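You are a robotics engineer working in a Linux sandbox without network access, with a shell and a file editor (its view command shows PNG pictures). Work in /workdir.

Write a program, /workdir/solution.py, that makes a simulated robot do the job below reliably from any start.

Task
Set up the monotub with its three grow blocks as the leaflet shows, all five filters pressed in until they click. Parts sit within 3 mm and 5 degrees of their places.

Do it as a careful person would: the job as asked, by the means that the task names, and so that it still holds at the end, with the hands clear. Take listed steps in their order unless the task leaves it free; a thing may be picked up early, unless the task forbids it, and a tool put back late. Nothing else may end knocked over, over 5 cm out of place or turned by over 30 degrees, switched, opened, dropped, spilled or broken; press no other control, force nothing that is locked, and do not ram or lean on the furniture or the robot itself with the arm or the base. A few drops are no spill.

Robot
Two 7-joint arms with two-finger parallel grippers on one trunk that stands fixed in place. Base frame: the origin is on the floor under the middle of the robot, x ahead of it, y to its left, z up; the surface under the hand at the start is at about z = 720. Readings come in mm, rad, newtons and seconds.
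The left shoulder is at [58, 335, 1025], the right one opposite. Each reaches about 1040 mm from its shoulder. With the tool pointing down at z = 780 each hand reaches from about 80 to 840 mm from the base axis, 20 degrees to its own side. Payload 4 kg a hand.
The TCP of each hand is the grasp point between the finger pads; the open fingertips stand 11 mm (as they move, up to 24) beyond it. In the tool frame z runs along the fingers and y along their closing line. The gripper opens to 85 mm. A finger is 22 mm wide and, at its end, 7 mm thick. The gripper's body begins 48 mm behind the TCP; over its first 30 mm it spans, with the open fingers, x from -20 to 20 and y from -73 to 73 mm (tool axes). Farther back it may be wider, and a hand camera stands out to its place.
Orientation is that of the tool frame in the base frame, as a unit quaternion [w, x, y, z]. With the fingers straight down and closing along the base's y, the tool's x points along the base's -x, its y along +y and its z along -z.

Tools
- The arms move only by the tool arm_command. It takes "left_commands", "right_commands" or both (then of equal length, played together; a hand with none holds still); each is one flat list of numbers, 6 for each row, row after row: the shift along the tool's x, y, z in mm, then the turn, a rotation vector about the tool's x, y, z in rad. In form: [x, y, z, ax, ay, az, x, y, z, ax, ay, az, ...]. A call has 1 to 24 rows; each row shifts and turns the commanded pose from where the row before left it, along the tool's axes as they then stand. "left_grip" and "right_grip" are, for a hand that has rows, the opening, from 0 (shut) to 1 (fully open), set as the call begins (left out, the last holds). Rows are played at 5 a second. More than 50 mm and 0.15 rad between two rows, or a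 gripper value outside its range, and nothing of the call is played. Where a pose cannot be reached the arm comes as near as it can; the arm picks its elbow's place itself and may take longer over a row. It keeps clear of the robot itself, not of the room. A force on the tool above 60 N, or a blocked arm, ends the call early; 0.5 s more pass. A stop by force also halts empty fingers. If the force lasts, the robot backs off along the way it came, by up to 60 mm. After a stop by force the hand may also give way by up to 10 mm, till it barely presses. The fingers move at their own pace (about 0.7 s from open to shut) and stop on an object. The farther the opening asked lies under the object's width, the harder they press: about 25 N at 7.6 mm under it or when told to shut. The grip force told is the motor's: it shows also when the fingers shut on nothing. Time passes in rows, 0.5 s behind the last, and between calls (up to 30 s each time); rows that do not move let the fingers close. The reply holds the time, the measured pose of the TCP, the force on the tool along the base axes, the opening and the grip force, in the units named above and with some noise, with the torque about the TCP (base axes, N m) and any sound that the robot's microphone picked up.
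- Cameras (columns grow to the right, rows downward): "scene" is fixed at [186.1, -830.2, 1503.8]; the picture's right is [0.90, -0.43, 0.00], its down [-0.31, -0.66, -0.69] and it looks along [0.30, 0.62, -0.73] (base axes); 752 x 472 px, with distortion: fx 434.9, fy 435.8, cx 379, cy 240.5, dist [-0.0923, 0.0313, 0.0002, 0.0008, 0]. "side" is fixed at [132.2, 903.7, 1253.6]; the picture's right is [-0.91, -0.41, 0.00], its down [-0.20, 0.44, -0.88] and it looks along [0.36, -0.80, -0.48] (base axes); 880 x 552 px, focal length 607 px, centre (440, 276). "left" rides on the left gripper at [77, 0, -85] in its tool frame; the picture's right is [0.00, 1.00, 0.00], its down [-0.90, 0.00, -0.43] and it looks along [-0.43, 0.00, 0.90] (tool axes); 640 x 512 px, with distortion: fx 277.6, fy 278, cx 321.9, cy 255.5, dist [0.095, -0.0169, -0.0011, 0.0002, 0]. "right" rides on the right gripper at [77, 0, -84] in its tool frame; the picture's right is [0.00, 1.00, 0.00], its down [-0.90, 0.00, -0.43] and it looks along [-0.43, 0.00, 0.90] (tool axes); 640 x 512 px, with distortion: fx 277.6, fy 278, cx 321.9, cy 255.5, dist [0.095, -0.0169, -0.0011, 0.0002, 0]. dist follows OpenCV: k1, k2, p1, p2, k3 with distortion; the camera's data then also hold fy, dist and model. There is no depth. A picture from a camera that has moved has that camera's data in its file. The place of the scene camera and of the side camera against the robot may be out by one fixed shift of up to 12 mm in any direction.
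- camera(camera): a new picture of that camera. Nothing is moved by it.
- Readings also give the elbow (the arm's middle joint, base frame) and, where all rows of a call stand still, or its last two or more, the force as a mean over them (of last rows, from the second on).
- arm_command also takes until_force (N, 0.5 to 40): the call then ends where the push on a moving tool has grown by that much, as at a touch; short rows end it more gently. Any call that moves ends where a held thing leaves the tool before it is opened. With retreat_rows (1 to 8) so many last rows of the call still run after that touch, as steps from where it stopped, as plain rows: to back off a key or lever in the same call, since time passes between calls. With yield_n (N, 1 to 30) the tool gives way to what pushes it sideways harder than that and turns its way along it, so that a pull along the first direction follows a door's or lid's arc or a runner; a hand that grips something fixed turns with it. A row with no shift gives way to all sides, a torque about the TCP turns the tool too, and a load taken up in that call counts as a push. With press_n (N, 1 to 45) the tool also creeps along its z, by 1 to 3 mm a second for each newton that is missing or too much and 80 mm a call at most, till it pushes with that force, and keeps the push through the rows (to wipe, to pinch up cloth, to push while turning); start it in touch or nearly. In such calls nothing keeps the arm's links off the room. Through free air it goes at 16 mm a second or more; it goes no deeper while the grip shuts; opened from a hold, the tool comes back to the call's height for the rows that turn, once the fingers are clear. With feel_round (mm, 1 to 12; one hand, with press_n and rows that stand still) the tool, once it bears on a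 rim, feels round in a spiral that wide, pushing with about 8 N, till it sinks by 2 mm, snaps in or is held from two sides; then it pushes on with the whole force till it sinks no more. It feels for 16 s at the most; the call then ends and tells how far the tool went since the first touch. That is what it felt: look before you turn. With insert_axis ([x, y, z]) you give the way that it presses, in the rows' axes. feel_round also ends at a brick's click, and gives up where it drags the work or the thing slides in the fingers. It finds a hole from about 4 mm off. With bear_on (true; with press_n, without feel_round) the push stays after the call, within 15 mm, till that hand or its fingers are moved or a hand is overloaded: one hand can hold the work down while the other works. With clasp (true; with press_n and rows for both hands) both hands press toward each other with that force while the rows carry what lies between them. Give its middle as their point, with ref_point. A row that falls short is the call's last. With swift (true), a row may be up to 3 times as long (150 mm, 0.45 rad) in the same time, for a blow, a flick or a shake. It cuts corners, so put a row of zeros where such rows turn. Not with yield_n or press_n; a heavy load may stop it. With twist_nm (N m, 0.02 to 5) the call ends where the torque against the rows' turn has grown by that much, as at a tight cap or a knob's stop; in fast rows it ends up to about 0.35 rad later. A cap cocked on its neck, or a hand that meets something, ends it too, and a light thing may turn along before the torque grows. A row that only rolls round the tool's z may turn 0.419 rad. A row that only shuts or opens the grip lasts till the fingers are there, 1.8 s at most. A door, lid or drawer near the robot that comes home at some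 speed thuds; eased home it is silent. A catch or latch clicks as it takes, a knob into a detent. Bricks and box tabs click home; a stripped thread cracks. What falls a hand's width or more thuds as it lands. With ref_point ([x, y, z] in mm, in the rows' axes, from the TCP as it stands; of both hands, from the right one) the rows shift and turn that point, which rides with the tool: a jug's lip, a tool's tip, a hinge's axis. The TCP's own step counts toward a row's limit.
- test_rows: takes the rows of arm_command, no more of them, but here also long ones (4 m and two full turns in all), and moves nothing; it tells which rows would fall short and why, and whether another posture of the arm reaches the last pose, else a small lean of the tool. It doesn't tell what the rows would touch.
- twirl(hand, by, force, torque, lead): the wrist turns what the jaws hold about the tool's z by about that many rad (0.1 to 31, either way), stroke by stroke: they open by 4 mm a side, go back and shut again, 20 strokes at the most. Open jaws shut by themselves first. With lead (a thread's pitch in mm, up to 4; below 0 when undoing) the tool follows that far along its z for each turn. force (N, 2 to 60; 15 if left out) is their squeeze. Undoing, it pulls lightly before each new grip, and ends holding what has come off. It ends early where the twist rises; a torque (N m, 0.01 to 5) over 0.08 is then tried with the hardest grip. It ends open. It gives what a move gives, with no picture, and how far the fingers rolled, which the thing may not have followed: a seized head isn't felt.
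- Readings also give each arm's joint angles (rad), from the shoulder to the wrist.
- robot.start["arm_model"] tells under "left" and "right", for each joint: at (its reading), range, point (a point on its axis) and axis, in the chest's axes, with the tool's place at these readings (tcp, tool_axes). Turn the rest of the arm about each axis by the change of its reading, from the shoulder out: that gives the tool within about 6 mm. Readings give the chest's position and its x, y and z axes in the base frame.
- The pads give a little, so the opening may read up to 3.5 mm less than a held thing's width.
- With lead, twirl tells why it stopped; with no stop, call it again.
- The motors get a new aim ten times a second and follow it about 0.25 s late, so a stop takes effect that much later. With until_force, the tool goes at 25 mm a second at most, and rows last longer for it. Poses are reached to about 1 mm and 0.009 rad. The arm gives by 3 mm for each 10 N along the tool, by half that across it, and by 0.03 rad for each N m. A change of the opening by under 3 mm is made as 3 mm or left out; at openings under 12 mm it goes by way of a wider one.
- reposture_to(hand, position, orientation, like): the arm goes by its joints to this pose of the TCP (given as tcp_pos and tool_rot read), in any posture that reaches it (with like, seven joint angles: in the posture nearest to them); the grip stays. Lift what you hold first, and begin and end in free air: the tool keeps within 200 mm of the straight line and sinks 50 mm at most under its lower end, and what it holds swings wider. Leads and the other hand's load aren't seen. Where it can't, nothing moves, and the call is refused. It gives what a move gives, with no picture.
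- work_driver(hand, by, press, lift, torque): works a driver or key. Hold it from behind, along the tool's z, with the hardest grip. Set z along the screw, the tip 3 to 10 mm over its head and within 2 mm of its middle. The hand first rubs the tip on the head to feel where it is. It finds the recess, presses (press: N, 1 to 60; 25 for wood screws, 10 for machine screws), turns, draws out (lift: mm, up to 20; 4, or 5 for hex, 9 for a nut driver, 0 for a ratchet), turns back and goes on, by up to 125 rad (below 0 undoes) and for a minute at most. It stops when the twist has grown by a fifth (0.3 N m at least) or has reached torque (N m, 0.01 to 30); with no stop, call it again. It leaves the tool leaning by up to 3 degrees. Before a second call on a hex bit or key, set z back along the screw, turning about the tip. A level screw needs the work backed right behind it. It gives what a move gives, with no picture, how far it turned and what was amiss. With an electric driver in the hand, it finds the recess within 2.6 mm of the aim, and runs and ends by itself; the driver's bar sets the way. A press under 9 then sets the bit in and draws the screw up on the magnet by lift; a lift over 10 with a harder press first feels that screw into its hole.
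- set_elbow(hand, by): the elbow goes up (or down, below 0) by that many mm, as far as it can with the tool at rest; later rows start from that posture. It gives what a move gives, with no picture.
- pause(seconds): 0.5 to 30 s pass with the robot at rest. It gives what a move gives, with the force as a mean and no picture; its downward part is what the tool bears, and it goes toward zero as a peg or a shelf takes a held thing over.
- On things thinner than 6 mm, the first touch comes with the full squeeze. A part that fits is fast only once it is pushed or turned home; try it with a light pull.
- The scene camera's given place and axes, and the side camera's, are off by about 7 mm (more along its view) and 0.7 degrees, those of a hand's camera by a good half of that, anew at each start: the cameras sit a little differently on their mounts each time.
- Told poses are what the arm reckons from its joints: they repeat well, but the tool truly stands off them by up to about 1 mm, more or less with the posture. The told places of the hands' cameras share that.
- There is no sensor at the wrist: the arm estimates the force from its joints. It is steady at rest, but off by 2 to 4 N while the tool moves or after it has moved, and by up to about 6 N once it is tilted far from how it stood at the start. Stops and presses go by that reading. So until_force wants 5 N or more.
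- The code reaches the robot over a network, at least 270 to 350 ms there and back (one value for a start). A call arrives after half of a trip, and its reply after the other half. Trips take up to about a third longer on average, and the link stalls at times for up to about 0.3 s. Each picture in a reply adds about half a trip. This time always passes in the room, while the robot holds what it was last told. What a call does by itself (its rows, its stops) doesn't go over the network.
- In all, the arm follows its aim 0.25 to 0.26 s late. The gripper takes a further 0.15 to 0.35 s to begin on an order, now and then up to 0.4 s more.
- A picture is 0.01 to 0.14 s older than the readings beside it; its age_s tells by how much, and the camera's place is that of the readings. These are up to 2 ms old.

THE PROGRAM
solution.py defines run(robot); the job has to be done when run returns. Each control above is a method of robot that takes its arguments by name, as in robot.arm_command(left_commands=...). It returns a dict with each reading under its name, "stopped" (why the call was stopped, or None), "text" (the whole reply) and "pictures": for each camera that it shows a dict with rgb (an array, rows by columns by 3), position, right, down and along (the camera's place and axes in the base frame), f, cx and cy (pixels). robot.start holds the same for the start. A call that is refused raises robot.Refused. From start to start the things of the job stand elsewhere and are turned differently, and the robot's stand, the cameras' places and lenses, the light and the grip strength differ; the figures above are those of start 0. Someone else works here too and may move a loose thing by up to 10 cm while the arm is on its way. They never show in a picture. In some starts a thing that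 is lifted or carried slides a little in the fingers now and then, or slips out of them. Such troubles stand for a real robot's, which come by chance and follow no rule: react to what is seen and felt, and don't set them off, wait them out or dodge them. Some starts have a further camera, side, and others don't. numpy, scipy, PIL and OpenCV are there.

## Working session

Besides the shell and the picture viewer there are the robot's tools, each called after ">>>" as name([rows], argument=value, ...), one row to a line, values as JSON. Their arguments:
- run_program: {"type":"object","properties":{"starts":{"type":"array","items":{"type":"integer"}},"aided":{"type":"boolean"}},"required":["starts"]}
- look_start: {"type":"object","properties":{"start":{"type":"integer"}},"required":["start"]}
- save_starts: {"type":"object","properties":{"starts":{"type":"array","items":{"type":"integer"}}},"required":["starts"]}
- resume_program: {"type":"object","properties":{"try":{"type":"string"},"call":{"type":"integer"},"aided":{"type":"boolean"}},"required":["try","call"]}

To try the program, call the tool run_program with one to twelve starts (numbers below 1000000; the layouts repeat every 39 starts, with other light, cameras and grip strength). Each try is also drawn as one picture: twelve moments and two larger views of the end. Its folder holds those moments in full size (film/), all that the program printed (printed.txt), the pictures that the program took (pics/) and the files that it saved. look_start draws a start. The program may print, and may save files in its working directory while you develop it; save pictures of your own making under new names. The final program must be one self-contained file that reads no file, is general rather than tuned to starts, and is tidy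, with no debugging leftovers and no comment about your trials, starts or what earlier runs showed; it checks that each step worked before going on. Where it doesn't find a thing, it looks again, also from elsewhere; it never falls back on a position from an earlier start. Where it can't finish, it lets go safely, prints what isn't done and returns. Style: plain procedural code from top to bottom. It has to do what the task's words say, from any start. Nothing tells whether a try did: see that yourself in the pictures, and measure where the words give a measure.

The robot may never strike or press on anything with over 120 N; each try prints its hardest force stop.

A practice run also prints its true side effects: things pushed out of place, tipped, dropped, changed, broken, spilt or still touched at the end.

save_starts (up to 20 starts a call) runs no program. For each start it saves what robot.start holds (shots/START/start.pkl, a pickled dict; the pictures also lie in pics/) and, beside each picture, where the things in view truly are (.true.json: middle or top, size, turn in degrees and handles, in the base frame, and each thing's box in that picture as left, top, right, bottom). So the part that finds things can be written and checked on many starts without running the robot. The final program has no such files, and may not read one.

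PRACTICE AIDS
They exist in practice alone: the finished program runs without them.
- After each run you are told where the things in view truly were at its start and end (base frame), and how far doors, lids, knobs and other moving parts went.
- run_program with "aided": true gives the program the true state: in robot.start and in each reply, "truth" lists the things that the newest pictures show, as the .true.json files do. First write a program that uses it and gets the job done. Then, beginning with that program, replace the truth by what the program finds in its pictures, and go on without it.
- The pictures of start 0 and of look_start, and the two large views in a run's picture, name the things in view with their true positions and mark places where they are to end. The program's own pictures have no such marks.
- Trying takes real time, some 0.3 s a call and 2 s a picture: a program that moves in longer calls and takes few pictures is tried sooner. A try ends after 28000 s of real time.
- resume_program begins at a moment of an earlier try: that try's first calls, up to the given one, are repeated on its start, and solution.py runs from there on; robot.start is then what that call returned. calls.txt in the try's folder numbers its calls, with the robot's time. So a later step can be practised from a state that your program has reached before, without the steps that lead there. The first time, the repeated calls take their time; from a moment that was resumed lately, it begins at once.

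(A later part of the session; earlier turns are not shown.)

```bash
cd /workdir; cat src/e_plan.py
```

```text
# ---------------------------------------------------------------- planning
# Each way of doing a thing has a cost, which is infinite where it cannot be done.
# A grip is a pose of the tool on a part, with the part's width between the pads.

def grips_of(width, tips, spot, yaws, pitches, rolls=(0,)):
    """The grips from above that put the fingertips at a height.

    With rolls the part may be taken askew, to reach farther: it comes straight as the fingers shut.
    """
    grips = []
    for yaw, pitch in product(yaws, pitches):
        tip, back = at(*spot, tips + 11 * abs(np.sin(np.radians(pitch)))), at(z=-fingertip(width))
        takes = [((roll / 5) ** 2, raised(tip, abs(roll) / 7) @ pointing(yaw, pitch, roll) @ back) for roll in rolls]
        grips.append(Record(cost=(pitch / 15) ** 2, width=width, tool=tip @ pointing(yaw, pitch) @ back, takes=takes))
    return grips


def grid_grips():
    """The grips on a tab of the grid. The more the tool leans, the farther it grips from the wall it leans to."""
    return [grip for side, pitch in product((1, -1), range(9, 28, 3))
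            for grip in grips_of(6, 21.5, (41.4, side * (12 - pitch)), [90 * side], [pitch], range(-24, 25, 4))]


def turning_grips(kind):
    """The grips from all sides, for a part that has fallen over."""
    grips = []
    for cost, width, line, depths in HANDLING[kind.name].pinches:
        for yaw, pitch, depth in product((0, 180), range(0, 360, 15), depths):
            tool = line @ pointing(yaw, pitch) @ at(z=depth - fingertip(width))
            if distances(carry(tool, gripper_skin(width + 8)), kind.solids).min() > 0:
                grips.append(Record(cost=cost + (8 - depth) / 2, width=width, tool=tool, takes=[(0, tool)]))
    return grips


def handling(grips, wider, looser, pinches=()):
    """A part's grips, how much wider than the part the fingers open to take it and to let it go,
    and its pinches: lines along the y axis of a frame, each with a cost, a width and depths."""
    return Record(grips=grips, wider=wider, looser=looser, pinches=pinches)


def pinch(width, x, z):
    return [(0, width, at(x, 0, z), (8, 2, -3))]


HANDLING = {
    GRID.name: handling(grid_grips(), 24, 16),
    BLOCK.name: handling(grips_of(55, 36, (0, 0), (90,), range(-10, 31, 5), range(-12, 13, 4)), 15, 4.5,
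                         [(abs(y) / 4, width, at(0, y, 29.75) @ across, (-8,))
                          for y in (-45, 0, 45) for width, across in ((55, rz(90)), (59.5, rx(90)))]),
    LID.name: handling(grips_of(14, 18.5, (0, 0), (90, -90), range(-15, 41, 5)), 26, 20),
    VENT.name: handling(grips_of(37, 10, (13, 0), (180, 0), range(-15, 16, 5)), 15, 13, pinch(37, 5, 18.5)),
    NOZZLE.name: handling(grips_of(30, 17, (0, 0), (0,), range(-15, 31, 5)), 20, 16, pinch(30, 0, 21)),
    GAUGE.name: handling(grips_of(50, 12.5, (0, 0), (0,), range(-10, 21, 5)), 18, 16, pinch(50, 0, 18.5)),
    FAN.name: handling(grips_of(50, 11, (0, 0), (0,), range(-10, 21, 5)), 18, 16, pinch(50, 0, 12)),
    CAP.name: handling(grips_of(49.5, 7, (0, 0), (0,), range(-10, 21, 5)), 18, 16, pinch(49.5, 0, 11.5))}
TABLETOP = [box(2000, 2000, 0, TABLE + 2)]
PARKED = {hand: at(380, 500 * SIDE[hand], 1020) @ pointing(180) for hand in HANDS}
EXIT = 45    # how far a tool is drawn out from a grip before it goes straight up
NEARLY = 17    # how far before its seat a vent filter is lined up


def strain(hand, *poses):
    """How awkward the worst of these tool poses is for an arm."""
    worst = 0
    for pose in poses:
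        tilt, line = angle_of(-pose[2, 2]), wrist_of(pose) - SHOULDER[hand]
        twist = abs((heading(pose[:3, 0]) - heading(line) + 180) % 360 - 180)
        if tilt > 63 or not NEAREST < norm(line) < FARTHEST or twist > 150:
            return np.inf
        forearm, fingers = (heading([way[:2] @ unit(line[:2]), -way[2]])
                            for way in (wrist_of(pose) - elbow_of(hand, pose), pose[:3, 2]))
        excesses = [max(norm(line) - 680, 320 - norm(line)) / 25, (twist - 90) / 30, (tilt - 30) / 4,
                    (abs(fingers - forearm - 57) - 50) / 6]
        worst = max(worst, np.square(np.maximum(excesses, 0)).sum() + max(-SIDE[hand] * pose[1, 3], 0) / 100)
    return worst


def nearness(points, solids, room, least):
    """The cost of points coming nearer to the solids than room; they must keep a least distance."""
    gap = distances(points, solids).min(initial=1e3)
    return np.inf if gap < least else (max(room - gap, 0) / 2) ** 2


def tightness(tool, opening, solids, room=8, least=1):
    """The cost of the gripper coming nearer to the solids than it should."""
    axis = tool @ np.array([(20, 0, -70, 1), (0, 0, -240, 1)]).T
    solids = solids[(solids @ axis).max(axis=1).min(axis=1, initial=1e3) < 140]
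    return nearness(carry(tool, gripper_skin(round(opening))), solids, room, least)


def arm_points(hand, pose):
    """Points along the forearm and the gripper."""
    return np.r_[np.linspace(elbow_of(hand, pose), wrist_of(pose), 8), np.linspace(wrist_of(pose), pose[:3, 3], 8),
                 carry(pose, [(65, 0, -100)])]


def crowding(hand, pose, other):
    """The cost of an arm coming near the other one, whose tool is at the pose other, on its way to a pose."""
    way = [shifted(pose, share * (PARKED[hand] - pose)[:3, 3]) for share in (0, 0.2, 0.4, 0.6)]
    points = np.concatenate([arm_points(hand, some) for some in way])
    gap = norm(points[:, None] - arm_points(OTHER[hand], other), axis=2).min()
    return np.inf if gap < 125 else (max(220 - gap, 0) / 30) ** 2


def cheapest(ways, further=lambda way: 0):
    """Of ways that have a cost the one that costs least with its further cost added, or None."""
    best = None
    for way in sorted(ways, key=lambda way: way.cost):
        if way.cost >= (best.cost if best else np.inf):
            break
        way.cost += further(way)
        if way.cost < (best.cost if best else np.inf):
            best = way
    return best


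def plan_exit(tool, pads, opening, load=np.zeros((0, 3))):
    """The best way to draw a tool and the points of its load out along the pads of a grip, so far that they can go
    straight up. It slants where they lie under something that juts out of the tub."""
    solids = solids_of(company(KIT.tub))

    def further(way):
        return max(tightness(shifted(tool, length * way.outward), opening, some)
                   + nearness(load + length * way.outward, some, 4, -4)
                   for length, some in ((15, solids), (30, solids), (EXIT, shadows(solids))))
    return cheapest([Record(cost=(slant / 20) ** 2, outward=way_out(pads, slant)) for slant in range(-60, 61, 20)],
                    further)


def plan_take(hand, thing, pose, grip):
    """The best way to take a thing at a pose with a grip. The fingers may just brush a loose neighbour."""
    placed = company(KIT.tub)
    firm, loose = np.r_[solids_of(placed), TABLETOP], solids_of(KIT.things, thing, *placed)
    ways = []
    for like, (cost, tool) in product(thing.kind.likenesses, grip.takes):
        cost += strain(hand, pose @ like @ tool, raised(pose @ like @ tool, 30))
        cost += 100 * (pose @ like @ grip.tool)[2, 1] ** 2
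        ways += [Record(cost=cost + more, like=like, tool=like @ tool, opening=grip.width + wider)
                 for more, wider in ((0, HANDLING[thing.kind.name].wider), (6, 6)) if grip.width > 20 or not more]

    def further(way):
        tool = pose @ way.tool
        cost = tightness(tool, way.opening, firm) + tightness(tool, way.opening, loose, least=-4)
        way.exit = cost < np.inf and plan_exit(tool, pose @ way.like @ grip.tool, way.opening,
                                               carry(pose, thing.kind.edges[:, 0]))
        return cost + way.exit.cost if way.exit else np.inf
    return cheapest(ways, further)


def plan_brace(hand, vent, pusher):
    """The best way for a hand to pinch a wall of the tub while the other pushes at a vent."""
    end = rz(heading(vent[:3, 0]))
    line = (inv(end) @ vent)[1, 3]
    spots = [(-143.5, y, 90, 0) for y in (-45, 0, 45)]
    spots += [(x, y, 0, 4) for x in (-100, -50, 0) for y in (-98.5, 98.5)]
    ways = []
    for x, y, yaw, cost in spots:
        for grip in grips_of(3, 114, (x, y), (yaw, yaw + 180), range(-20, 41, 10)):
            tool = KIT.tub.pose @ end @ grip.tool
            ways.append(Record(cost=cost + grip.cost + ((y - line) / 45) ** 2 + strain(hand, tool, raised(tool, 40)),
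                               tool=end @ grip.tool))
    solids = solids_of(KIT.things, KIT.tub)
    return cheapest(ways, lambda way: crowding(hand, KIT.tub.pose @ way.tool, pusher)
                    + tightness(KIT.tub.pose @ way.tool, 25, solids))


def parting(pose, tool, opening):
    """Where a tool that has set a block down leaning goes once it is open: so far outward that its
    inner fingertip has pushed the block, which slips inward as it comes upright, back to its pose."""
    local = inv(pose) @ tool
    side = np.sign(local[0, 2])
    tips = carry(local, [(x, y * opening / 2, fingertip(opening)) for x in (-11, 11) for y in (-1, 1)])
    return pose @ at(side * (-27.6 - np.sort(side * tips[:, 0])[1])) @ local


def plan_put(hand, thing, seats, grip, width):
    """The best way to bring a thing, with the tool at the pose grip on it, to one of some seats."""
    solids = np.r_[solids_of(KIT.things, thing), TABLETOP]
    ways = []
    for seat, like in product(seats, thing.kind.likenesses):
        local = seat.local @ seat.lean @ like
        tool = seat.base.pose @ local @ grip
        opening = width + max(HANDLING[thing.kind.name].looser, 10 * (seat.base is KIT.table))
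        ways.append(Record(cost=seat.cost + strain(hand, tool, raised(tool, seat.entry)),
                           seat=seat, local=local, opening=opening))

    def further(way):
        tool = way.seat.base.pose @ way.local @ grip
        if way.seat.by_wall:
            tool = parting(place_of(way.seat), tool, way.opening)
        cost = tightness(tool, way.opening, solids, 6)
        if thing.kind is VENT and way.seat.base is KIT.tub:
            stretch = norm(wrist_of(shifted(tool, NEARLY * place_of(way.seat)[:3, 0])) - SHOULDER[hand]) - FARTHEST
            way.brace = stretch < 5 and plan_brace(OTHER[hand], way.seat.local, tool)
            cost += way.brace.cost + (max(stretch + 12, 0) / 4) ** 2 if way.brace else np.inf
        return cost
    return cheapest(ways, further)


def plan_pull(thing, seats):
    """A way to pull the tub a little nearer, if a vent is almost out of reach and nothing lies in the way, or None."""
    shift = -30 * place_of(seats[0])[:3, 0]
    loose = np.concatenate([carry(other.pose, other.kind.edges[:, 0]) for other in loose_ones()])
    if shift[0] > -20 or distances(loose - shift, solids_of([KIT.tub])).min() < 20:
        return None
    for hand, grip in product(HANDS, HANDLING[VENT.name].grips):
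        put = plan_put(hand, thing, seats, grip.tool, grip.width)
        if put and put.cost < 18:
            return None
    braces = {hand: plan_brace(hand, seats[0].local, PARKED[OTHER[hand]]) for hand in HANDS}
    return cheapest(Record(cost=way.cost, hand=hand, tool=way.tool, shift=shift) for hand, way in braces.items() if way)


def plan_move(thing, pose, seats, grips=None):
    """The best way to bring a thing from a pose to one of some seats with one grip, unlike those that failed."""
    def further(way):
        way.take = plan_take(way.hand, thing, pose, way.grip)
        way.put = way.take and plan_put(way.hand, thing, seats, way.grip.tool, way.grip.width)
        if not way.put:
            return np.inf
        likenesses = [apart(tool, pose @ way.take.tool)[1] < 8 for hand, tool in thing.failed if hand == way.hand]
        return way.take.cost + way.put.cost + 4 * len(likenesses) + 8 * sum(likenesses)
    return cheapest([Record(cost=grip.cost, hand=hand, grip=grip, thing=thing)
                     for hand, grip in product(HANDS, grips or HANDLING[thing.kind.name].grips)], further)


def seat_of(base, local, entry, cost=0.0, lean=np.eye(4), by_wall=False):
    """A place on a base, which a part comes down to from the height entry, leaning if need be."""
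    return Record(base=base, local=local, entry=entry, cost=cost, lean=lean, by_wall=by_wall)


def place_of(seat):
    return seat.base.pose @ seat.local


def block_seats(x):
    """A block's seat in a pocket of the grid. Next to the tub's wall it leans inward, to leave room for the hand."""
    local, side = halfway(at(x, 0, 12), inv(KIT.tub.pose) @ KIT.grid.pose @ at(x, 0, 8)), np.sign(x)
    if not side:
        return [seat_of(KIT.tub, local, 125)]
    return [seat_of(KIT.tub, local, 125, lean / 3, at(1.5 * side) @ about((-24 * side, 0, 4), ry(-lean * side)), True)
            for lean in range(6, 12)]


def vent_seats(vent):
    """A filter's seat, also with the filter rolled about its stem, which lets the arm lean sideways."""
    return [seat_of(KIT.tub, vent, 40, 2 * abs(roll), about(VENT.middle, rx(roll))) for roll in (0, -20, 20)]


def free_seats(thing, attitude=np.eye(4)):
    """Seats for a thing on the bare table among the other things, those handy for both arms first."""
    solids = solids_of(KIT.things, thing)
    points = carry(attitude, thing.kind.edges[:, 0] - thing.kind.middle)
    lean = at(z=-points[:, 2].min()) @ attitude @ at(*-thing.kind.middle)
    body = np.concatenate([points[::3] * (share, share, 0) + 2 * UP for share in (1, 0.7, 0.4)])
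    upright = tilt_of(attitude) < 1
    places = product(range(340, 781, 40), range(-600, 601, 40))
    for x, y in sorted(places, key=lambda place: np.hypot(place[0] - 58, abs(place[1]) + 335)):
        for yaw in range(0, max(thing.kind.period, 1) if upright else 360, 30):
            points = carry(at(x, y, TABLE) @ rz(yaw), body)
            if distances(points, KIT.area).max() < 0 and distances(points, solids).min() > (20 if upright else 35):
                yield seat_of(KIT.table, at(x, y) @ rz(yaw), 15, np.hypot(x - 58, abs(y) + 335) / 50, lean)


def plan_relay(thing, seats):
    """A way to a free seat from which the thing can be brought on, or None."""
    ways = []
    for seat in islice(free_seats(thing), 150):
        way = plan_move(thing, thing.pose, [seat])
        onward = way and plan_move(thing, place_of(seat), seats)
        if onward:
            way.cost += onward.cost
            ways.append(way)
        if len(ways) == 5:
            break
    return cheapest(ways)


def plan_turn(thing):
    """A way to set a fallen thing down upright, or so far over that it tips upright; failing that,
    on its side or at least in a handier place."""
    grips = [grip for grip in turning_grips(thing.kind)
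             if any(plan_take(hand, thing, thing.pose, grip) for hand in HANDS)]
    leans = (0, 33, -33, 90, -90, 125, -125) if thing.kind is BLOCK else (0, 75, -75, 90, -90)
    for attitude in [ry(lean) for lean in leans] + [rx(90), rx(-90), ry(180)]:
        way = grips and plan_move(thing, thing.pose, list(islice(free_seats(thing, attitude), 100)), grips)
        if way:
            return way
    return None


def plan_step(things, seats):
    """The best way to bring one of some things to a seat, or else a step nearer to it."""
    ways = [plan_move(thing, thing.pose, seats) for thing in things]
    way = cheapest(filter(None, ways), lambda way: apart(way.thing.pose, place_of(way.put.seat))[0] / 30)
    for thing in things:
        way = way or (tilt_of(thing.pose) < 45 and plan_relay(thing, seats)) or plan_turn(thing)
    return way


def cells_of(points):
    return np.int32(np.clip(points[:, :2] / 10 + (0, 100), 0, 199))


def terrain(floor, *but):
    """The heights of what stands on the table, widened by a margin, in cells of 10 mm.

    Behind the kit, where the leaflet leans, they rise as well.
    """
    behind = KIT.area[0, KIT.area[0, :, 0] > 0.3]
    beyond = (np.mgrid[0:2000:10, -1000:1000:10].transpose(1, 2, 0) @ behind[:, :2].T + behind[:, 3]).max(axis=2)
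    heights = np.float32(TABLE + np.clip(1.4 * (beyond - 40), floor, 270))
    for thing in KIT.things:
        if not any(thing is other for other in but):
            points = carry(thing.pose, thing.kind.edges[:, 0])
            outline = cv2.convexHull(cells_of(points)[:, ::-1].copy())
            heights = np.maximum(heights, cv2.fillConvexPoly(0 * heights, outline, points[:, 2].max()))
    return cv2.dilate(heights, np.ones((7, 7)))


def headroom(heights, points):
    """How far the points stand above the terrain, less a margin."""
    return (points[:, 2] - heights[tuple(cells_of(points).T)]).min() - 22


def plan_detour(hand, pose, step):
    """A path that brings the held thing to a pose, round small things that it would knock away if it fell."""
    thing, direct = BOT.held[hand], path_through(hand, [pose], step)
    small = np.reshape([other.pose[:2, 3] for other in loose_ones(VENT, NOZZLE, GAUGE, FAN, CAP)
                        if other is not thing], (-1, 2))
    aside = unit(np.cross(UP, (pose - direct[0])[:3, 3]))

    def vias(share):
        return [via for via in (shifted(direct[int(share * len(direct))], k * aside) for k in range(-240, 241, 30))
                if strain(hand, via, raised(via, (pose - via)[2, 3])) < 12
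                and distances(via[None, :3, 3], KIT.area)[0] < -60]

    def risk(tool):
        held = tool @ inv(thing.grip)
        beside = np.insert(small, 2, carry(held, thing.kind.middle)[2], axis=1)
        return 1 + 15 * np.clip((55 - distances(beside, moved_solids(held, thing.kind.solids))) / 40, 0, 1).sum()
    routes = [()] + [(via,) for via in vias(0.5)] + list(product(vias(0.1), vias(0.7)))
    return min((path_through(hand, [*some, pose], step) for some in routes), key=lambda path: sum(map(risk, path)))


def posts_for(hand, target, place, heights):
    """The ways for a hand to have its camera at or above a place, with a target well in view."""
    posts = []
    for yaw, pitch in product(range(0, 360, 30), range(-30, 46, 15)):
        tool = viewpoint(place, yaw, pitch)
        tool = raised(tool, max(-headroom(heights, carry(tool, gripper_skin(OPEN)[::7])), 0))
        x, y, z = unit(carry(inv(tool @ MOUNT), target))
        if z > 0.85 and y < 0.1:
            posts.append(Record(cost=strain(hand, tool) + (x / 0.2) ** 2 + (y / 0.2 + 0.5) ** 2, hand=hand, tool=tool))
    return posts
```

```bash
cd /workdir; sed -n '258,480p' runs/033_start247/log.txt | cut -c1-260
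```

```text
432 t894 locate lid (0.1 -0.1 -0.0 | 0.0 -0.0 0.0) 0.92 103
432 t894 SITS fan (0.7 -0.5 -0.4 | 0.0 -1.1 0.0) 0.86 101
432 t894 LEVEL fan (0.2 -0.5 -0.0 | 0.0 -0.0 -0.0) 0.87 101
432 t894 take fan filter right [-195.   -0.   -0.] 13.7 67.5
434 t899 locate fan filter (0.2 -0.4 -0.0 | 0.0 0.0 -1.3) 0.92 84
436 t901 locate fan filter (0.5 -0.1 -0.0 | -0.0 0.0 0.8) 0.92 84
438 t905 locate fan filter (-0.3 -0.2 -0.0 | -0.0 -0.0 -1.5) 0.82 84
439 t907 width 49.9
441 t910 in hand fan filter (-0.5 0.0 1.4 | 0.0 -0.7 0.0) 0.88 84
442 t910 HEARD thud
442 t915 stopped stopped in row 18 (right hand): the held thing left the tool; the commanded pose is now th {'right': ('(521.8 -184.9 928.1 | 179.8 -0.4 19.8)', array([ 0.1, -1.3,  1.9]))}
442 t915 SETBACK the fan filter slipped out of the fingers
459 t943 locate lid (-0.2 0.3 0.0 | -0.0 0.0 0.0) 0.81 662
459 t943 sightings [(-0.09, array([674.,  30., 861.])), (-0.11, array([ 834., -208.,  729.])), (-0.14, array([680.,  40., 828.])), (-0.17, array([ 822., -220.,  861.])), (-0.19, array([ 366., -338.,  861.])), (-0.24, array([ 840., -356.,  729.]))] [[834.0, -20
463 t960 tumble (842.2 -216.5 741.2 | -5.2 7.5 174.6) 0.28 0.64
463 t960 tumble (845.7 -212.4 751.8 | -0.4 88.2 120.8) 0.26 0.67
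463 t960 tumble (840.3 -216.0 761.0 | 178.6 0.0 13.4) 0.2 0.64
463 t960 tumble (843.9 -219.3 761.7 | -170.8 -88.7 125.5) 0.19 0.68
463 t960 tumble (830.1 -222.0 746.0 | 92.5 -0.1 131.6) 0.24 0.67
463 t960 tumble (841.3 -218.1 747.6 | -90.1 -0.3 74.9) 0.34 0.67
463 t960 tumble (825.6 -218.1 736.0 | -36.3 -41.9 -128.2) 0.25 0.68
463 t960 tumble (833.0 -220.9 737.3 | -0.7 73.9 48.5) 0.21 0.69
463 t960 tumble (844.3 -214.4 754.0 | 142.1 -19.5 -93.3) 0.25 0.66
463 t960 tumble (841.7 -218.9 742.8 | 124.7 -67.2 -139.2) 0.34 0.7
463 t960 tumble (846.2 -217.4 751.1 | 111.8 -11.6 -149.0) 0.22 0.68
463 t960 tumble (842.1 -218.2 746.0 | -100.1 -14.6 72.1) 0.26 0.69
463 t960 search fan filter None
472 t986 tumble (683.0 33.9 853.3 | -0.6 0.4 -57.3) 0.96 0.76
472 t986 tumble (674.4 28.1 861.9 | -5.5 85.5 27.2) 0.37 0.62
472 t986 tumble (683.2 33.9 875.4 | 179.9 -0.4 -168.2) 0.67 0.73
472 t986 tumble (674.1 25.9 865.0 | 3.8 -88.4 -141.1) 0.32 0.61
472 t986 tumble (675.1 27.6 862.3 | 86.6 0.8 128.1) 0.36 0.62
472 t986 tumble (693.3 39.8 863.3 | -88.0 -0.1 120.2) 0.38 0.61
472 t986 tumble (683.0 33.9 853.3 | 0.7 -0.2 102.5) 0.96 0.76
472 t986 tumble (690.6 41.1 855.1 | 21.3 57.5 -108.7) 0.34 0.65
472 t986 tumble (683.3 33.9 875.4 | 179.5 -0.2 -115.0) 0.67 0.72
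472 t986 tumble (692.2 32.9 855.6 | -29.1 -41.2 33.2) 0.4 0.63
472 t986 tumble (674.9 26.8 861.8 | 87.2 -8.0 131.8) 0.36 0.63
472 t986 tumble (676.5 24.1 857.1 | -69.4 18.3 -30.4) 0.35 0.62
472 t986 search fan filter None
482 t1017 tumble (305.7 -398.8 816.7 | -0.3 5.4 -178.1) 0.11 0.4
482 t1017 tumble (305.0 -395.4 829.4 | -0.6 88.2 126.4) 0.07 0.37
482 t1017 tumble (304.3 -394.9 845.9 | 178.9 -4.5 170.1) 0.12 0.4
482 t1017 tumble (384.5 -328.6 930.8 | 103.3 -89.1 81.2) 0.14 0.4
482 t1017 tumble (399.8 -320.7 922.2 | 90.3 -0.2 -77.8) 0.13 0.39
482 t1017 tumble (308.9 -391.0 812.3 | -90.1 0.1 169.9) 0.09 0.44
482 t1017 tumble (312.7 -393.0 829.3 | 41.7 13.5 -103.8) 0.16 0.41
482 t1017 tumble (312.3 -367.9 831.4 | -47.4 26.1 109.3) 0.18 0.4
482 t1017 tumble (297.9 -399.4 826.8 | 162.7 -59.6 61.9) 0.09 0.46
482 t1017 tumble (313.6 -390.2 816.2 | 34.9 -58.3 19.3) 0.1 0.45
482 t1017 tumble (320.9 -384.4 833.1 | 45.1 20.3 -80.3) 0.12 0.4
482 t1017 tumble (302.5 -402.1 827.0 | -103.7 22.8 -19.5) 0.12 0.43
482 t1017 search fan filter None
482 t1017 SETBACK no fan filter is found that can be brought to its place
499 t1047 locate lid (0.3 -0.1 0.0 | 0.0 0.0 -0.0) 0.83 492
499 t1047 sightings [(-0.08, array([ 832., -210.,  729.])), (-0.1, array([674.,  28., 861.])), (-0.19, array([ 814., -346.,  828.])), (-0.28, array([ 810., -490.,  861.])), (-0.29, array([336.,   2., 861.])), (-0.3, array([ 820., -516.,  828.]))] [[832.0, -210
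503 t1064 tumble (841.8 -216.9 739.8 | 3.1 6.6 -124.7) 0.27 0.66
503 t1064 tumble (829.0 -220.8 743.9 | -177.9 83.1 -142.8) 0.31 0.68
503 t1064 tumble (839.3 -215.9 764.3 | -177.2 -4.1 -54.7) 0.18 0.65
503 t1064 tumble (828.9 -220.7 743.4 | 178.5 -83.2 35.9) 0.31 0.68
503 t1064 tumble (830.0 -222.2 746.3 | 96.9 0.0 129.3) 0.25 0.67
503 t1064 tumble (819.0 -215.8 745.4 | -85.7 0.3 -90.4) 0.43 0.67
503 t1064 tumble (848.2 -208.7 736.5 | -53.6 -33.4 105.1) 0.24 0.67
503 t1064 tumble (830.5 -222.4 741.4 | -71.8 64.7 -31.0) 0.21 0.69
503 t1064 tumble (846.2 -204.5 751.1 | -113.2 -19.7 149.8) 0.26 0.7
503 t1064 tumble (842.2 -219.3 744.6 | -161.6 -76.5 141.3) 0.26 0.69
503 t1064 tumble (846.3 -204.9 750.0 | 128.6 -53.8 -73.1) 0.26 0.69
503 t1064 tumble (834.6 -219.5 737.9 | -66.2 -19.8 -41.5) 0.19 0.68
503 t1064 search fan filter None
507 t1076 tumble (830.8 -374.9 785.0 | -8.4 -3.4 60.1) 0.21 0.63
507 t1076 tumble (835.2 -382.7 796.0 | -10.2 88.8 125.9) 0.16 0.63
507 t1076 tumble (836.7 -373.3 786.7 | -178.9 1.3 -46.5) 0.2 0.64
507 t1076 tumble (818.0 -369.7 849.5 | 173.7 -88.7 -94.9) 0.26 0.67
507 t1076 tumble (816.7 -392.3 847.8 | 86.0 0.4 -179.6) 0.28 0.68
507 t1076 tumble (827.3 -355.1 777.4 | -92.2 0.2 -144.2) 0.3 0.62
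507 t1076 tumble (826.7 -387.3 831.3 | -63.7 33.5 27.2) 0.14 0.64
507 t1076 tumble (814.1 -373.7 807.8 | -48.2 54.6 -94.6) 0.25 0.68
507 t1076 tumble (827.8 -375.0 823.4 | 133.5 5.8 -23.2) 0.21 0.64
507 t1076 tumble (816.5 -357.8 849.0 | -114.7 -79.0 -155.1) 0.21 0.68
507 t1076 tumble (822.6 -377.7 838.2 | 68.0 1.4 -25.3) 0.3 0.7
507 t1076 tumble (812.9 -391.0 817.9 | -78.2 -1.5 -44.5) 0.25 0.66
507 t1076 search fan filter None
511 t1087 tumble (811.2 -454.4 850.4 | 1.5 1.3 50.4) 0.32 0.57
511 t1087 tumble (814.4 -458.0 851.6 | 104.1 89.5 -164.5) 0.36 0.65
511 t1087 tumble (833.7 -422.0 837.5 | -175.5 -1.3 76.0) 0.33 0.68
511 t1087 tumble (818.2 -440.5 839.2 | 16.5 -88.1 -103.8) 0.25 0.67
511 t1087 tumble (803.3 -478.8 892.2 | 88.5 -0.6 -73.1) 0.32 0.58
511 t1087 tumble (816.4 -421.7 843.2 | -93.0 -1.0 179.5) 0.31 0.65
511 t1087 tumble (819.7 -416.2 809.5 | 23.6 7.6 1.4) 0.21 0.65
511 t1087 tumble (792.7 -470.5 878.9 | 120.1 66.4 92.4) 0.3 0.57
511 t1087 tumble (823.5 -441.1 835.2 | 146.1 -67.5 107.5) 0.23 0.59
511 t1087 tumble (818.2 -438.8 838.1 | 64.3 -60.3 -149.9) 0.21 0.66
511 t1087 tumble (830.3 -416.7 825.1 | 111.0 9.5 27.3) 0.26 0.66
511 t1087 tumble (843.1 -431.7 810.7 | -65.4 23.6 37.4) 0.23 0.69
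511 t1087 search fan filter None
511 t1087 SETBACK no fan filter is found that can be brought to its place
528 t1116 locate lid (-0.2 -0.4 0.0 | -0.0 0.0 -0.1) 0.78 301
528 t1116 sightings [(-0.07, array([380., -38., 861.])), (-0.1, array([ 830., -208.,  729.])), (-0.11, array([ 828., -268.,  729.])), (-0.16, array([ 826., -344.,  729.])), (-0.2, array([ 782., -502.,  861.])), (-0.2, array([ 798., -522.,  828.]))] [[380.0, -3
537 t1147 tumble (375.4 -63.1 879.0 | 0.3 -0.6 74.9) 0.12 0.29
537 t1147 tumble (355.8 -53.2 860.9 | -6.5 89.0 97.4) 0.11 0.34
537 t1147 tumble (374.7 -63.0 899.9 | -178.0 2.6 113.0) 0.11 0.28
537 t1147 tumble (355.7 -53.9 861.2 | 174.9 -89.6 107.4) 0.11 0.35
537 t1147 tumble (355.8 -53.2 860.9 | 88.9 0.1 -166.2) 0.11 0.34
537 t1147 tumble (354.5 -34.5 867.6 | -90.3 -0.1 -155.1) 0.11 0.34
537 t1147 tumble (369.9 -54.2 875.0 | 0.8 -53.8 -76.2) 0.1 0.38
537 t1147 tumble (371.8 -56.8 873.7 | -34.2 58.4 67.3) 0.09 0.39
537 t1147 tumble (365.7 -37.2 883.6 | 126.7 1.8 7.9) 0.1 0.4
537 t1147 tumble (370.6 -57.6 875.6 | -12.7 -65.4 -62.2) 0.1 0.37
537 t1147 tumble (358.3 -35.3 871.6 | 104.4 1.8 14.3) 0.07 0.38
537 t1147 tumble (359.6 -35.6 873.2 | -105.8 11.3 -170.3) 0.07 0.38
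537 t1147 search fan filter None
544 t1171 tumble (845.5 -219.4 721.1 | 6.0 5.7 -103.3) 0.25 0.61
544 t1171 tumble (847.9 -217.9 742.9 | -2.3 81.4 170.6) 0.25 0.61
544 t1171 tumble (843.9 -232.2 744.1 | 179.3 -1.5 123.7) 0.19 0.61
544 t1171 tumble (859.2 -213.4 757.3 | -176.4 -84.1 75.4) 0.39 0.62
544 t1171 tumble (854.3 -219.5 766.9 | 91.1 -0.0 136.5) 0.21 0.61
544 t1171 tumble (854.4 -219.5 765.4 | -87.9 0.3 -38.1) 0.18 0.63
544 t1171 tumble (846.0 -215.3 739.7 | 68.4 12.4 -98.3) 0.25 0.66
544 t1171 tumble (860.4 -208.1 769.4 | 21.0 71.5 31.5) 0.27 0.63
544 t1171 tumble (832.6 -214.4 749.0 | 139.8 -22.6 70.2) 0.29 0.64
544 t1171 tumble (859.9 -210.2 770.7 | 65.9 -58.1 126.4) 0.3 0.64
544 t1171 tumble (845.6 -215.1 738.7 | 68.4 13.6 -97.8) 0.29 0.66
544 t1171 tumble (857.9 -217.5 759.9 | -81.6 19.8 -12.0) 0.26 0.64
544 t1171 search fan filter None
550 t1186 tumble (844.9 -213.0 720.2 | 1.6 -5.3 28.4) 0.26 0.62
550 t1186 tumble (848.7 -217.5 740.3 | 2.4 84.3 172.6) 0.23 0.6
550 t1186 tumble (844.8 -213.9 743.9 | -175.1 -5.7 122.8) 0.23 0.64
550 t1186 tumble (854.9 -213.9 751.9 | -69.1 -89.5 -35.8) 0.19 0.62
550 t1186 tumble (849.0 -217.3 740.9 | 84.6 -0.2 -102.5) 0.21 0.62
550 t1186 tumble (848.6 -217.6 740.3 | -84.3 0.3 80.6) 0.24 0.63
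550 t1186 tumble (848.7 -212.3 730.8 | 36.6 33.4 -111.2) 0.25 0.66
550 t1186 tumble (849.2 -213.2 734.0 | 1.4 49.7 -168.5) 0.27 0.66
550 t1186 tumble (845.1 -214.2 744.5 | 174.9 -2.0 174.1) 0.23 0.62
550 t1186 tumble (847.6 -214.1 737.0 | -35.1 -52.4 44.0) 0.23 0.66
550 t1186 tumble (845.6 -214.9 737.1 | 67.2 17.6 -99.4) 0.28 0.67
550 t1186 tumble (852.8 -215.0 742.9 | -96.2 0.8 76.1) 0.13 0.64
550 t1186 search fan filter None
550 t1186 SETBACK no fan filter is found that can be brought to its place
567 t1218 locate lid (0.2 0.4 0.0 | -0.0 -0.0 0.1) 0.82 652
567 t1218 sightings [(-0.09, array([674.,  30., 861.])), (-0.1, array([ 834., -210.,  729.])), (-0.13, array([680.,  38., 828.])), (-0.17, array([ 826., -218.,  828.])), (-0.17, array([ 822., -222.,  861.])), (-0.18, array([ 366., -336.,  861.]))] [[834.0, -21
571 t1234 tumble (842.5 -216.3 740.6 | -7.2 -6.5 78.9) 0.25 0.66
571 t1234 tumble (820.5 -215.2 742.9 | 6.7 89.2 4.8) 0.38 0.67
571 t1234 tumble (841.2 -216.2 760.9 | -178.6 0.5 139.2) 0.18 0.65
571 t1234 tumble (843.6 -195.0 744.0 | -59.8 -90.0 143.4) 0.31 0.67
571 t1234 tumble (828.4 -220.3 743.3 | 95.3 0.3 124.4) 0.31 0.68
571 t1234 tumble (819.3 -215.4 742.8 | -85.7 -0.6 -91.1) 0.42 0.67
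571 t1234 tumble (831.4 -221.3 738.2 | -30.2 -60.3 -102.5) 0.21 0.69
571 t1234 tumble (845.6 -203.6 749.6 | -173.8 67.0 63.0) 0.24 0.68
571 t1234 tumble (844.1 -208.6 758.5 | -149.9 -20.0 -178.4) 0.24 0.68
571 t1234 tumble (820.6 -212.6 743.4 | -43.5 -74.0 -151.7) 0.28 0.68
571 t1234 tumble (842.2 -218.5 745.3 | 104.8 31.6 -101.9) 0.28 0.69
571 t1234 tumble (845.4 -203.6 750.7 | -115.1 10.1 143.0) 0.26 0.69
571 t1234 search fan filter None
580 t1261 tumble (683.1 33.9 853.5 | -0.7 -0.0 -104.3) 0.94 0.76
580 t1261 tumble (696.1 39.8 863.6 | -171.9 85.7 36.7) 0.33 0.61
580 t1261 tumble (683.3 33.8 875.5 | -179.9 0.4 -23.2) 0.67 0.73
580 t1261 tumble (675.1 27.7 863.4 | 4.3 -88.6 -147.1) 0.46 0.62
580 t1261 tumble (692.1 41.0 864.8 | 91.5 0.3 -51.5) 0.4 0.62
580 t1261 tumble (675.1 28.0 863.4 | -87.9 -0.2 -53.2) 0.41 0.62
580 t1261 tumble (683.1 33.9 853.5 | -0.2 0.6 -25.6) 0.94 0.75
580 t1261 tumble (673.6 37.9 855.1 | -28.4 49.3 -58.5) 0.28 0.63
580 t1261 tumble (683.3 33.8 875.6 | 179.5 -0.2 -117.0) 0.66 0.72
580 t1261 tumble (691.7 35.3 857.3 | 3.5 -54.8 5.8) 0.36 0.65
580 t1261 tumble (674.9 29.0 858.2 | 59.7 22.3 107.6) 0.45 0.63
580 t1261 tumble (692.8 38.9 862.9 | -91.3 -9.5 118.3) 0.39 0.63
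580 t1261 search fan filter None
590 t1291 tumble (312.9 -388.3 837.2 | 3.3 0.7 -110.8) 0.1 0.36
590 t1291 tumble (377.6 -326.2 918.5 | 6.0 89.0 30.2) 0.15 0.38
590 t1291 tumble (306.8 -404.7 829.8 | 177.3 -1.1 177.6) 0.14 0.44
590 t1291 tumble (378.4 -327.5 918.0 | -89.4 -89.7 -57.5) 0.12 0.39
590 t1291 tumble (383.3 -323.2 927.8 | 90.9 -0.6 100.5) 0.13 0.39
590 t1291 tumble (316.3 -383.8 823.2 | -89.5 -0.2 134.8) 0.12 0.42
590 t1291 tumble (303.5 -400.9 808.5 | -11.2 25.3 -34.2) 0.12 0.42
590 t1291 tumble (379.7 -318.5 922.5 | 147.8 42.1 141.8) 0.13 0.39
590 t1291 tumble (299.8 -397.5 833.2 | -174.0 25.6 -139.8) 0.12 0.43
590 t1291 tumble (317.2 -377.7 824.9 | 54.9 -48.3 -39.2) 0.1 0.45
590 t1291 tumble (378.6 -324.9 930.9 | 110.7 -4.8 100.2) 0.12 0.39
590 t1291 tumble (305.7 -412.3 815.2 | -89.9 -13.7 -7.3) 0.09 0.46
590 t1291 search fan filter None
590 t1291 SETBACK no fan filter is found that can be brought to its place
607 t1322 locate lid (0.0 -0.4 0.0 | 0.0 0.0 -0.0) 0.83 489
607 t1322 sightings [(-0.08, array([ 832., -210.,  729.])), (-0.1, array([676.,  26., 861.])), (-0.28, array([ 810., -490.,  861.])), (-0.3, array([336.,   2., 861.])), (-0.31, array([ 820., -516.,  828.])), (-0.32, array([ 826., -538.,  795.]))] [[832.0, -210
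611 t1338 tumble (841.3 -216.1 740.8 | 7.7 -1.0 -49.2) 0.25 0.66
611 t1338 tumble (841.5 -217.6 762.8 | 9.1 87.3 138.0) 0.21 0.67
611 t1338 tumble (839.8 -217.4 760.0 | -179.1 1.8 -109.2) 0.18 0.65
611 t1338 tumble (841.6 -217.4 747.2 | -179.0 -88.8 160.3) 0.32 0.69
611 t1338 tumble (828.6 -220.9 745.2 | 97.1 0.3 126.1) 0.32 0.68
611 t1338 tumble (818.9 -215.4 742.9 | -85.6 0.0 -90.0) 0.41 0.68
611 t1338 tumble (848.2 -209.5 737.3 | -3.5 -59.3 35.0) 0.23 0.68
611 t1338 tumble (830.8 -221.7 738.4 | -70.8 32.9 -35.1) 0.22 0.69
611 t1338 tumble (844.2 -218.7 757.8 | 152.4 7.6 -109.2) 0.2 0.67
611 t1338 tumble (843.0 -201.6 757.0 | 158.6 -58.2 -79.5) 0.25 0.68
611 t1338 tumble (845.1 -205.1 752.3 | 117.8 1.4 -35.7) 0.28 0.69
611 t1338 tumble (817.5 -216.0 742.8 | -80.2 10.1 -86.9) 0.55 0.69
611 t1338 search fan filter None
611 t1338 EXAMINED fan filter (817.5 -216.0 742.8 | -25.7 79.2 -24.7) 0.55
611 t1338 take fan filter right [-177.   25.    5.] 12.5 67.5
613 t1354 locate fan filter (1.1 -0.1 6.2 | -0.3 -0.0 0.1) 0.3 103
616 t1358 locate fan filter (0.2 0.9 1.5 | 3.3 0.3 -0.5) 0.28 104
616 t1358 SETBACK the fan filter is not as it was
633 t1387 locate lid (-0.2 -0.1 0.0 | 0.0 0.0 0.0) 0.77 320
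633 t1387 sightings [(0.15, array([ 830., -208.,  729.])), (0.11, array([ 828., -270.,  729.])), (-0.02, array([ 832., -350.,  729.])), (-0.1, array([ 798., -522.,  828.])), (-0.1, array([ 784., -504.,  861.])), (-0.13, array([ 890., -214.,  861.]))] [[830.0, 
639 t1408 tumble (845.9 -218.8 721.2 | -7.4 -5.3 88.3) 0.27 0.61
639 t1408 tumble (853.7 -220.0 766.6 | -162.8 89.7 -115.4) 0.22 0.63
639 t1408 tumble (845.2 -231.7 739.6 | -178.5 3.6 -130.2) 0.25 0.62
639 t1408 tumble (853.3 -220.7 767.6 | -104.2 -89.9 -29.5) 0.21 0.63
639 t1408 tumble (853.3 -220.1 764.8 | 90.2 -0.1 139.6) 0.17 0.62
639 t1408 tumble (852.1 -217.9 755.1 | -89.1 -0.4 -28.7) 0.22 0.63
639 t1408 tumble (849.2 -216.0 733.6 | -33.2 -41.4 53.9) 0.29 0.63
639 t1408 tumble (846.0 -216.6 741.4 | 46.6 59.8 -129.6) 0.29 0.64
639 t1408 tumble (834.3 -218.4 746.4 | 163.5 43.5 174.0) 0.27 0.63
639 t1408 tumble (852.9 -217.3 756.7 | 90.6 -56.7 152.9) 0.24 0.63
639 t1408 tumble (853.0 -218.0 759.2 | 90.1 58.8 151.3) 0.18 0.64
639 t1408 tumble (853.9 -219.0 754.7 | -76.4 -22.7 -25.9) 0.19 0.63
639 t1408 tumble (816.9 -215.0 744.4 | -24.9 78.9 -24.0) 0.35 0.64
639 t1408 search fan filter None
645 t1421 tumble (844.8 -211.5 720.7 | -7.0 -1.8 127.5) 0.25 0.61
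645 t1421 tumble (851.2 -215.8 747.1 | -172.7 87.9 -103.7) 0.21 0.62
645 t1421 tumble (845.3 -212.6 743.5 | -177.8 1.4 0.9) 0.22 0.62
645 t1421 tumble (837.5 -218.5 746.1 | 179.3 -82.8 35.0) 0.18 0.61
645 t1421 tumble (848.7 -216.9 739.8 | 85.7 0.0 -101.8) 0.21 0.61
645 t1421 tumble (836.4 -216.4 744.5 | -84.2 -0.0 -77.0) 0.16 0.61
645 t1421 tumble (849.4 -212.1 731.4 | 21.2 -35.8 -15.4) 0.33 0.63
```

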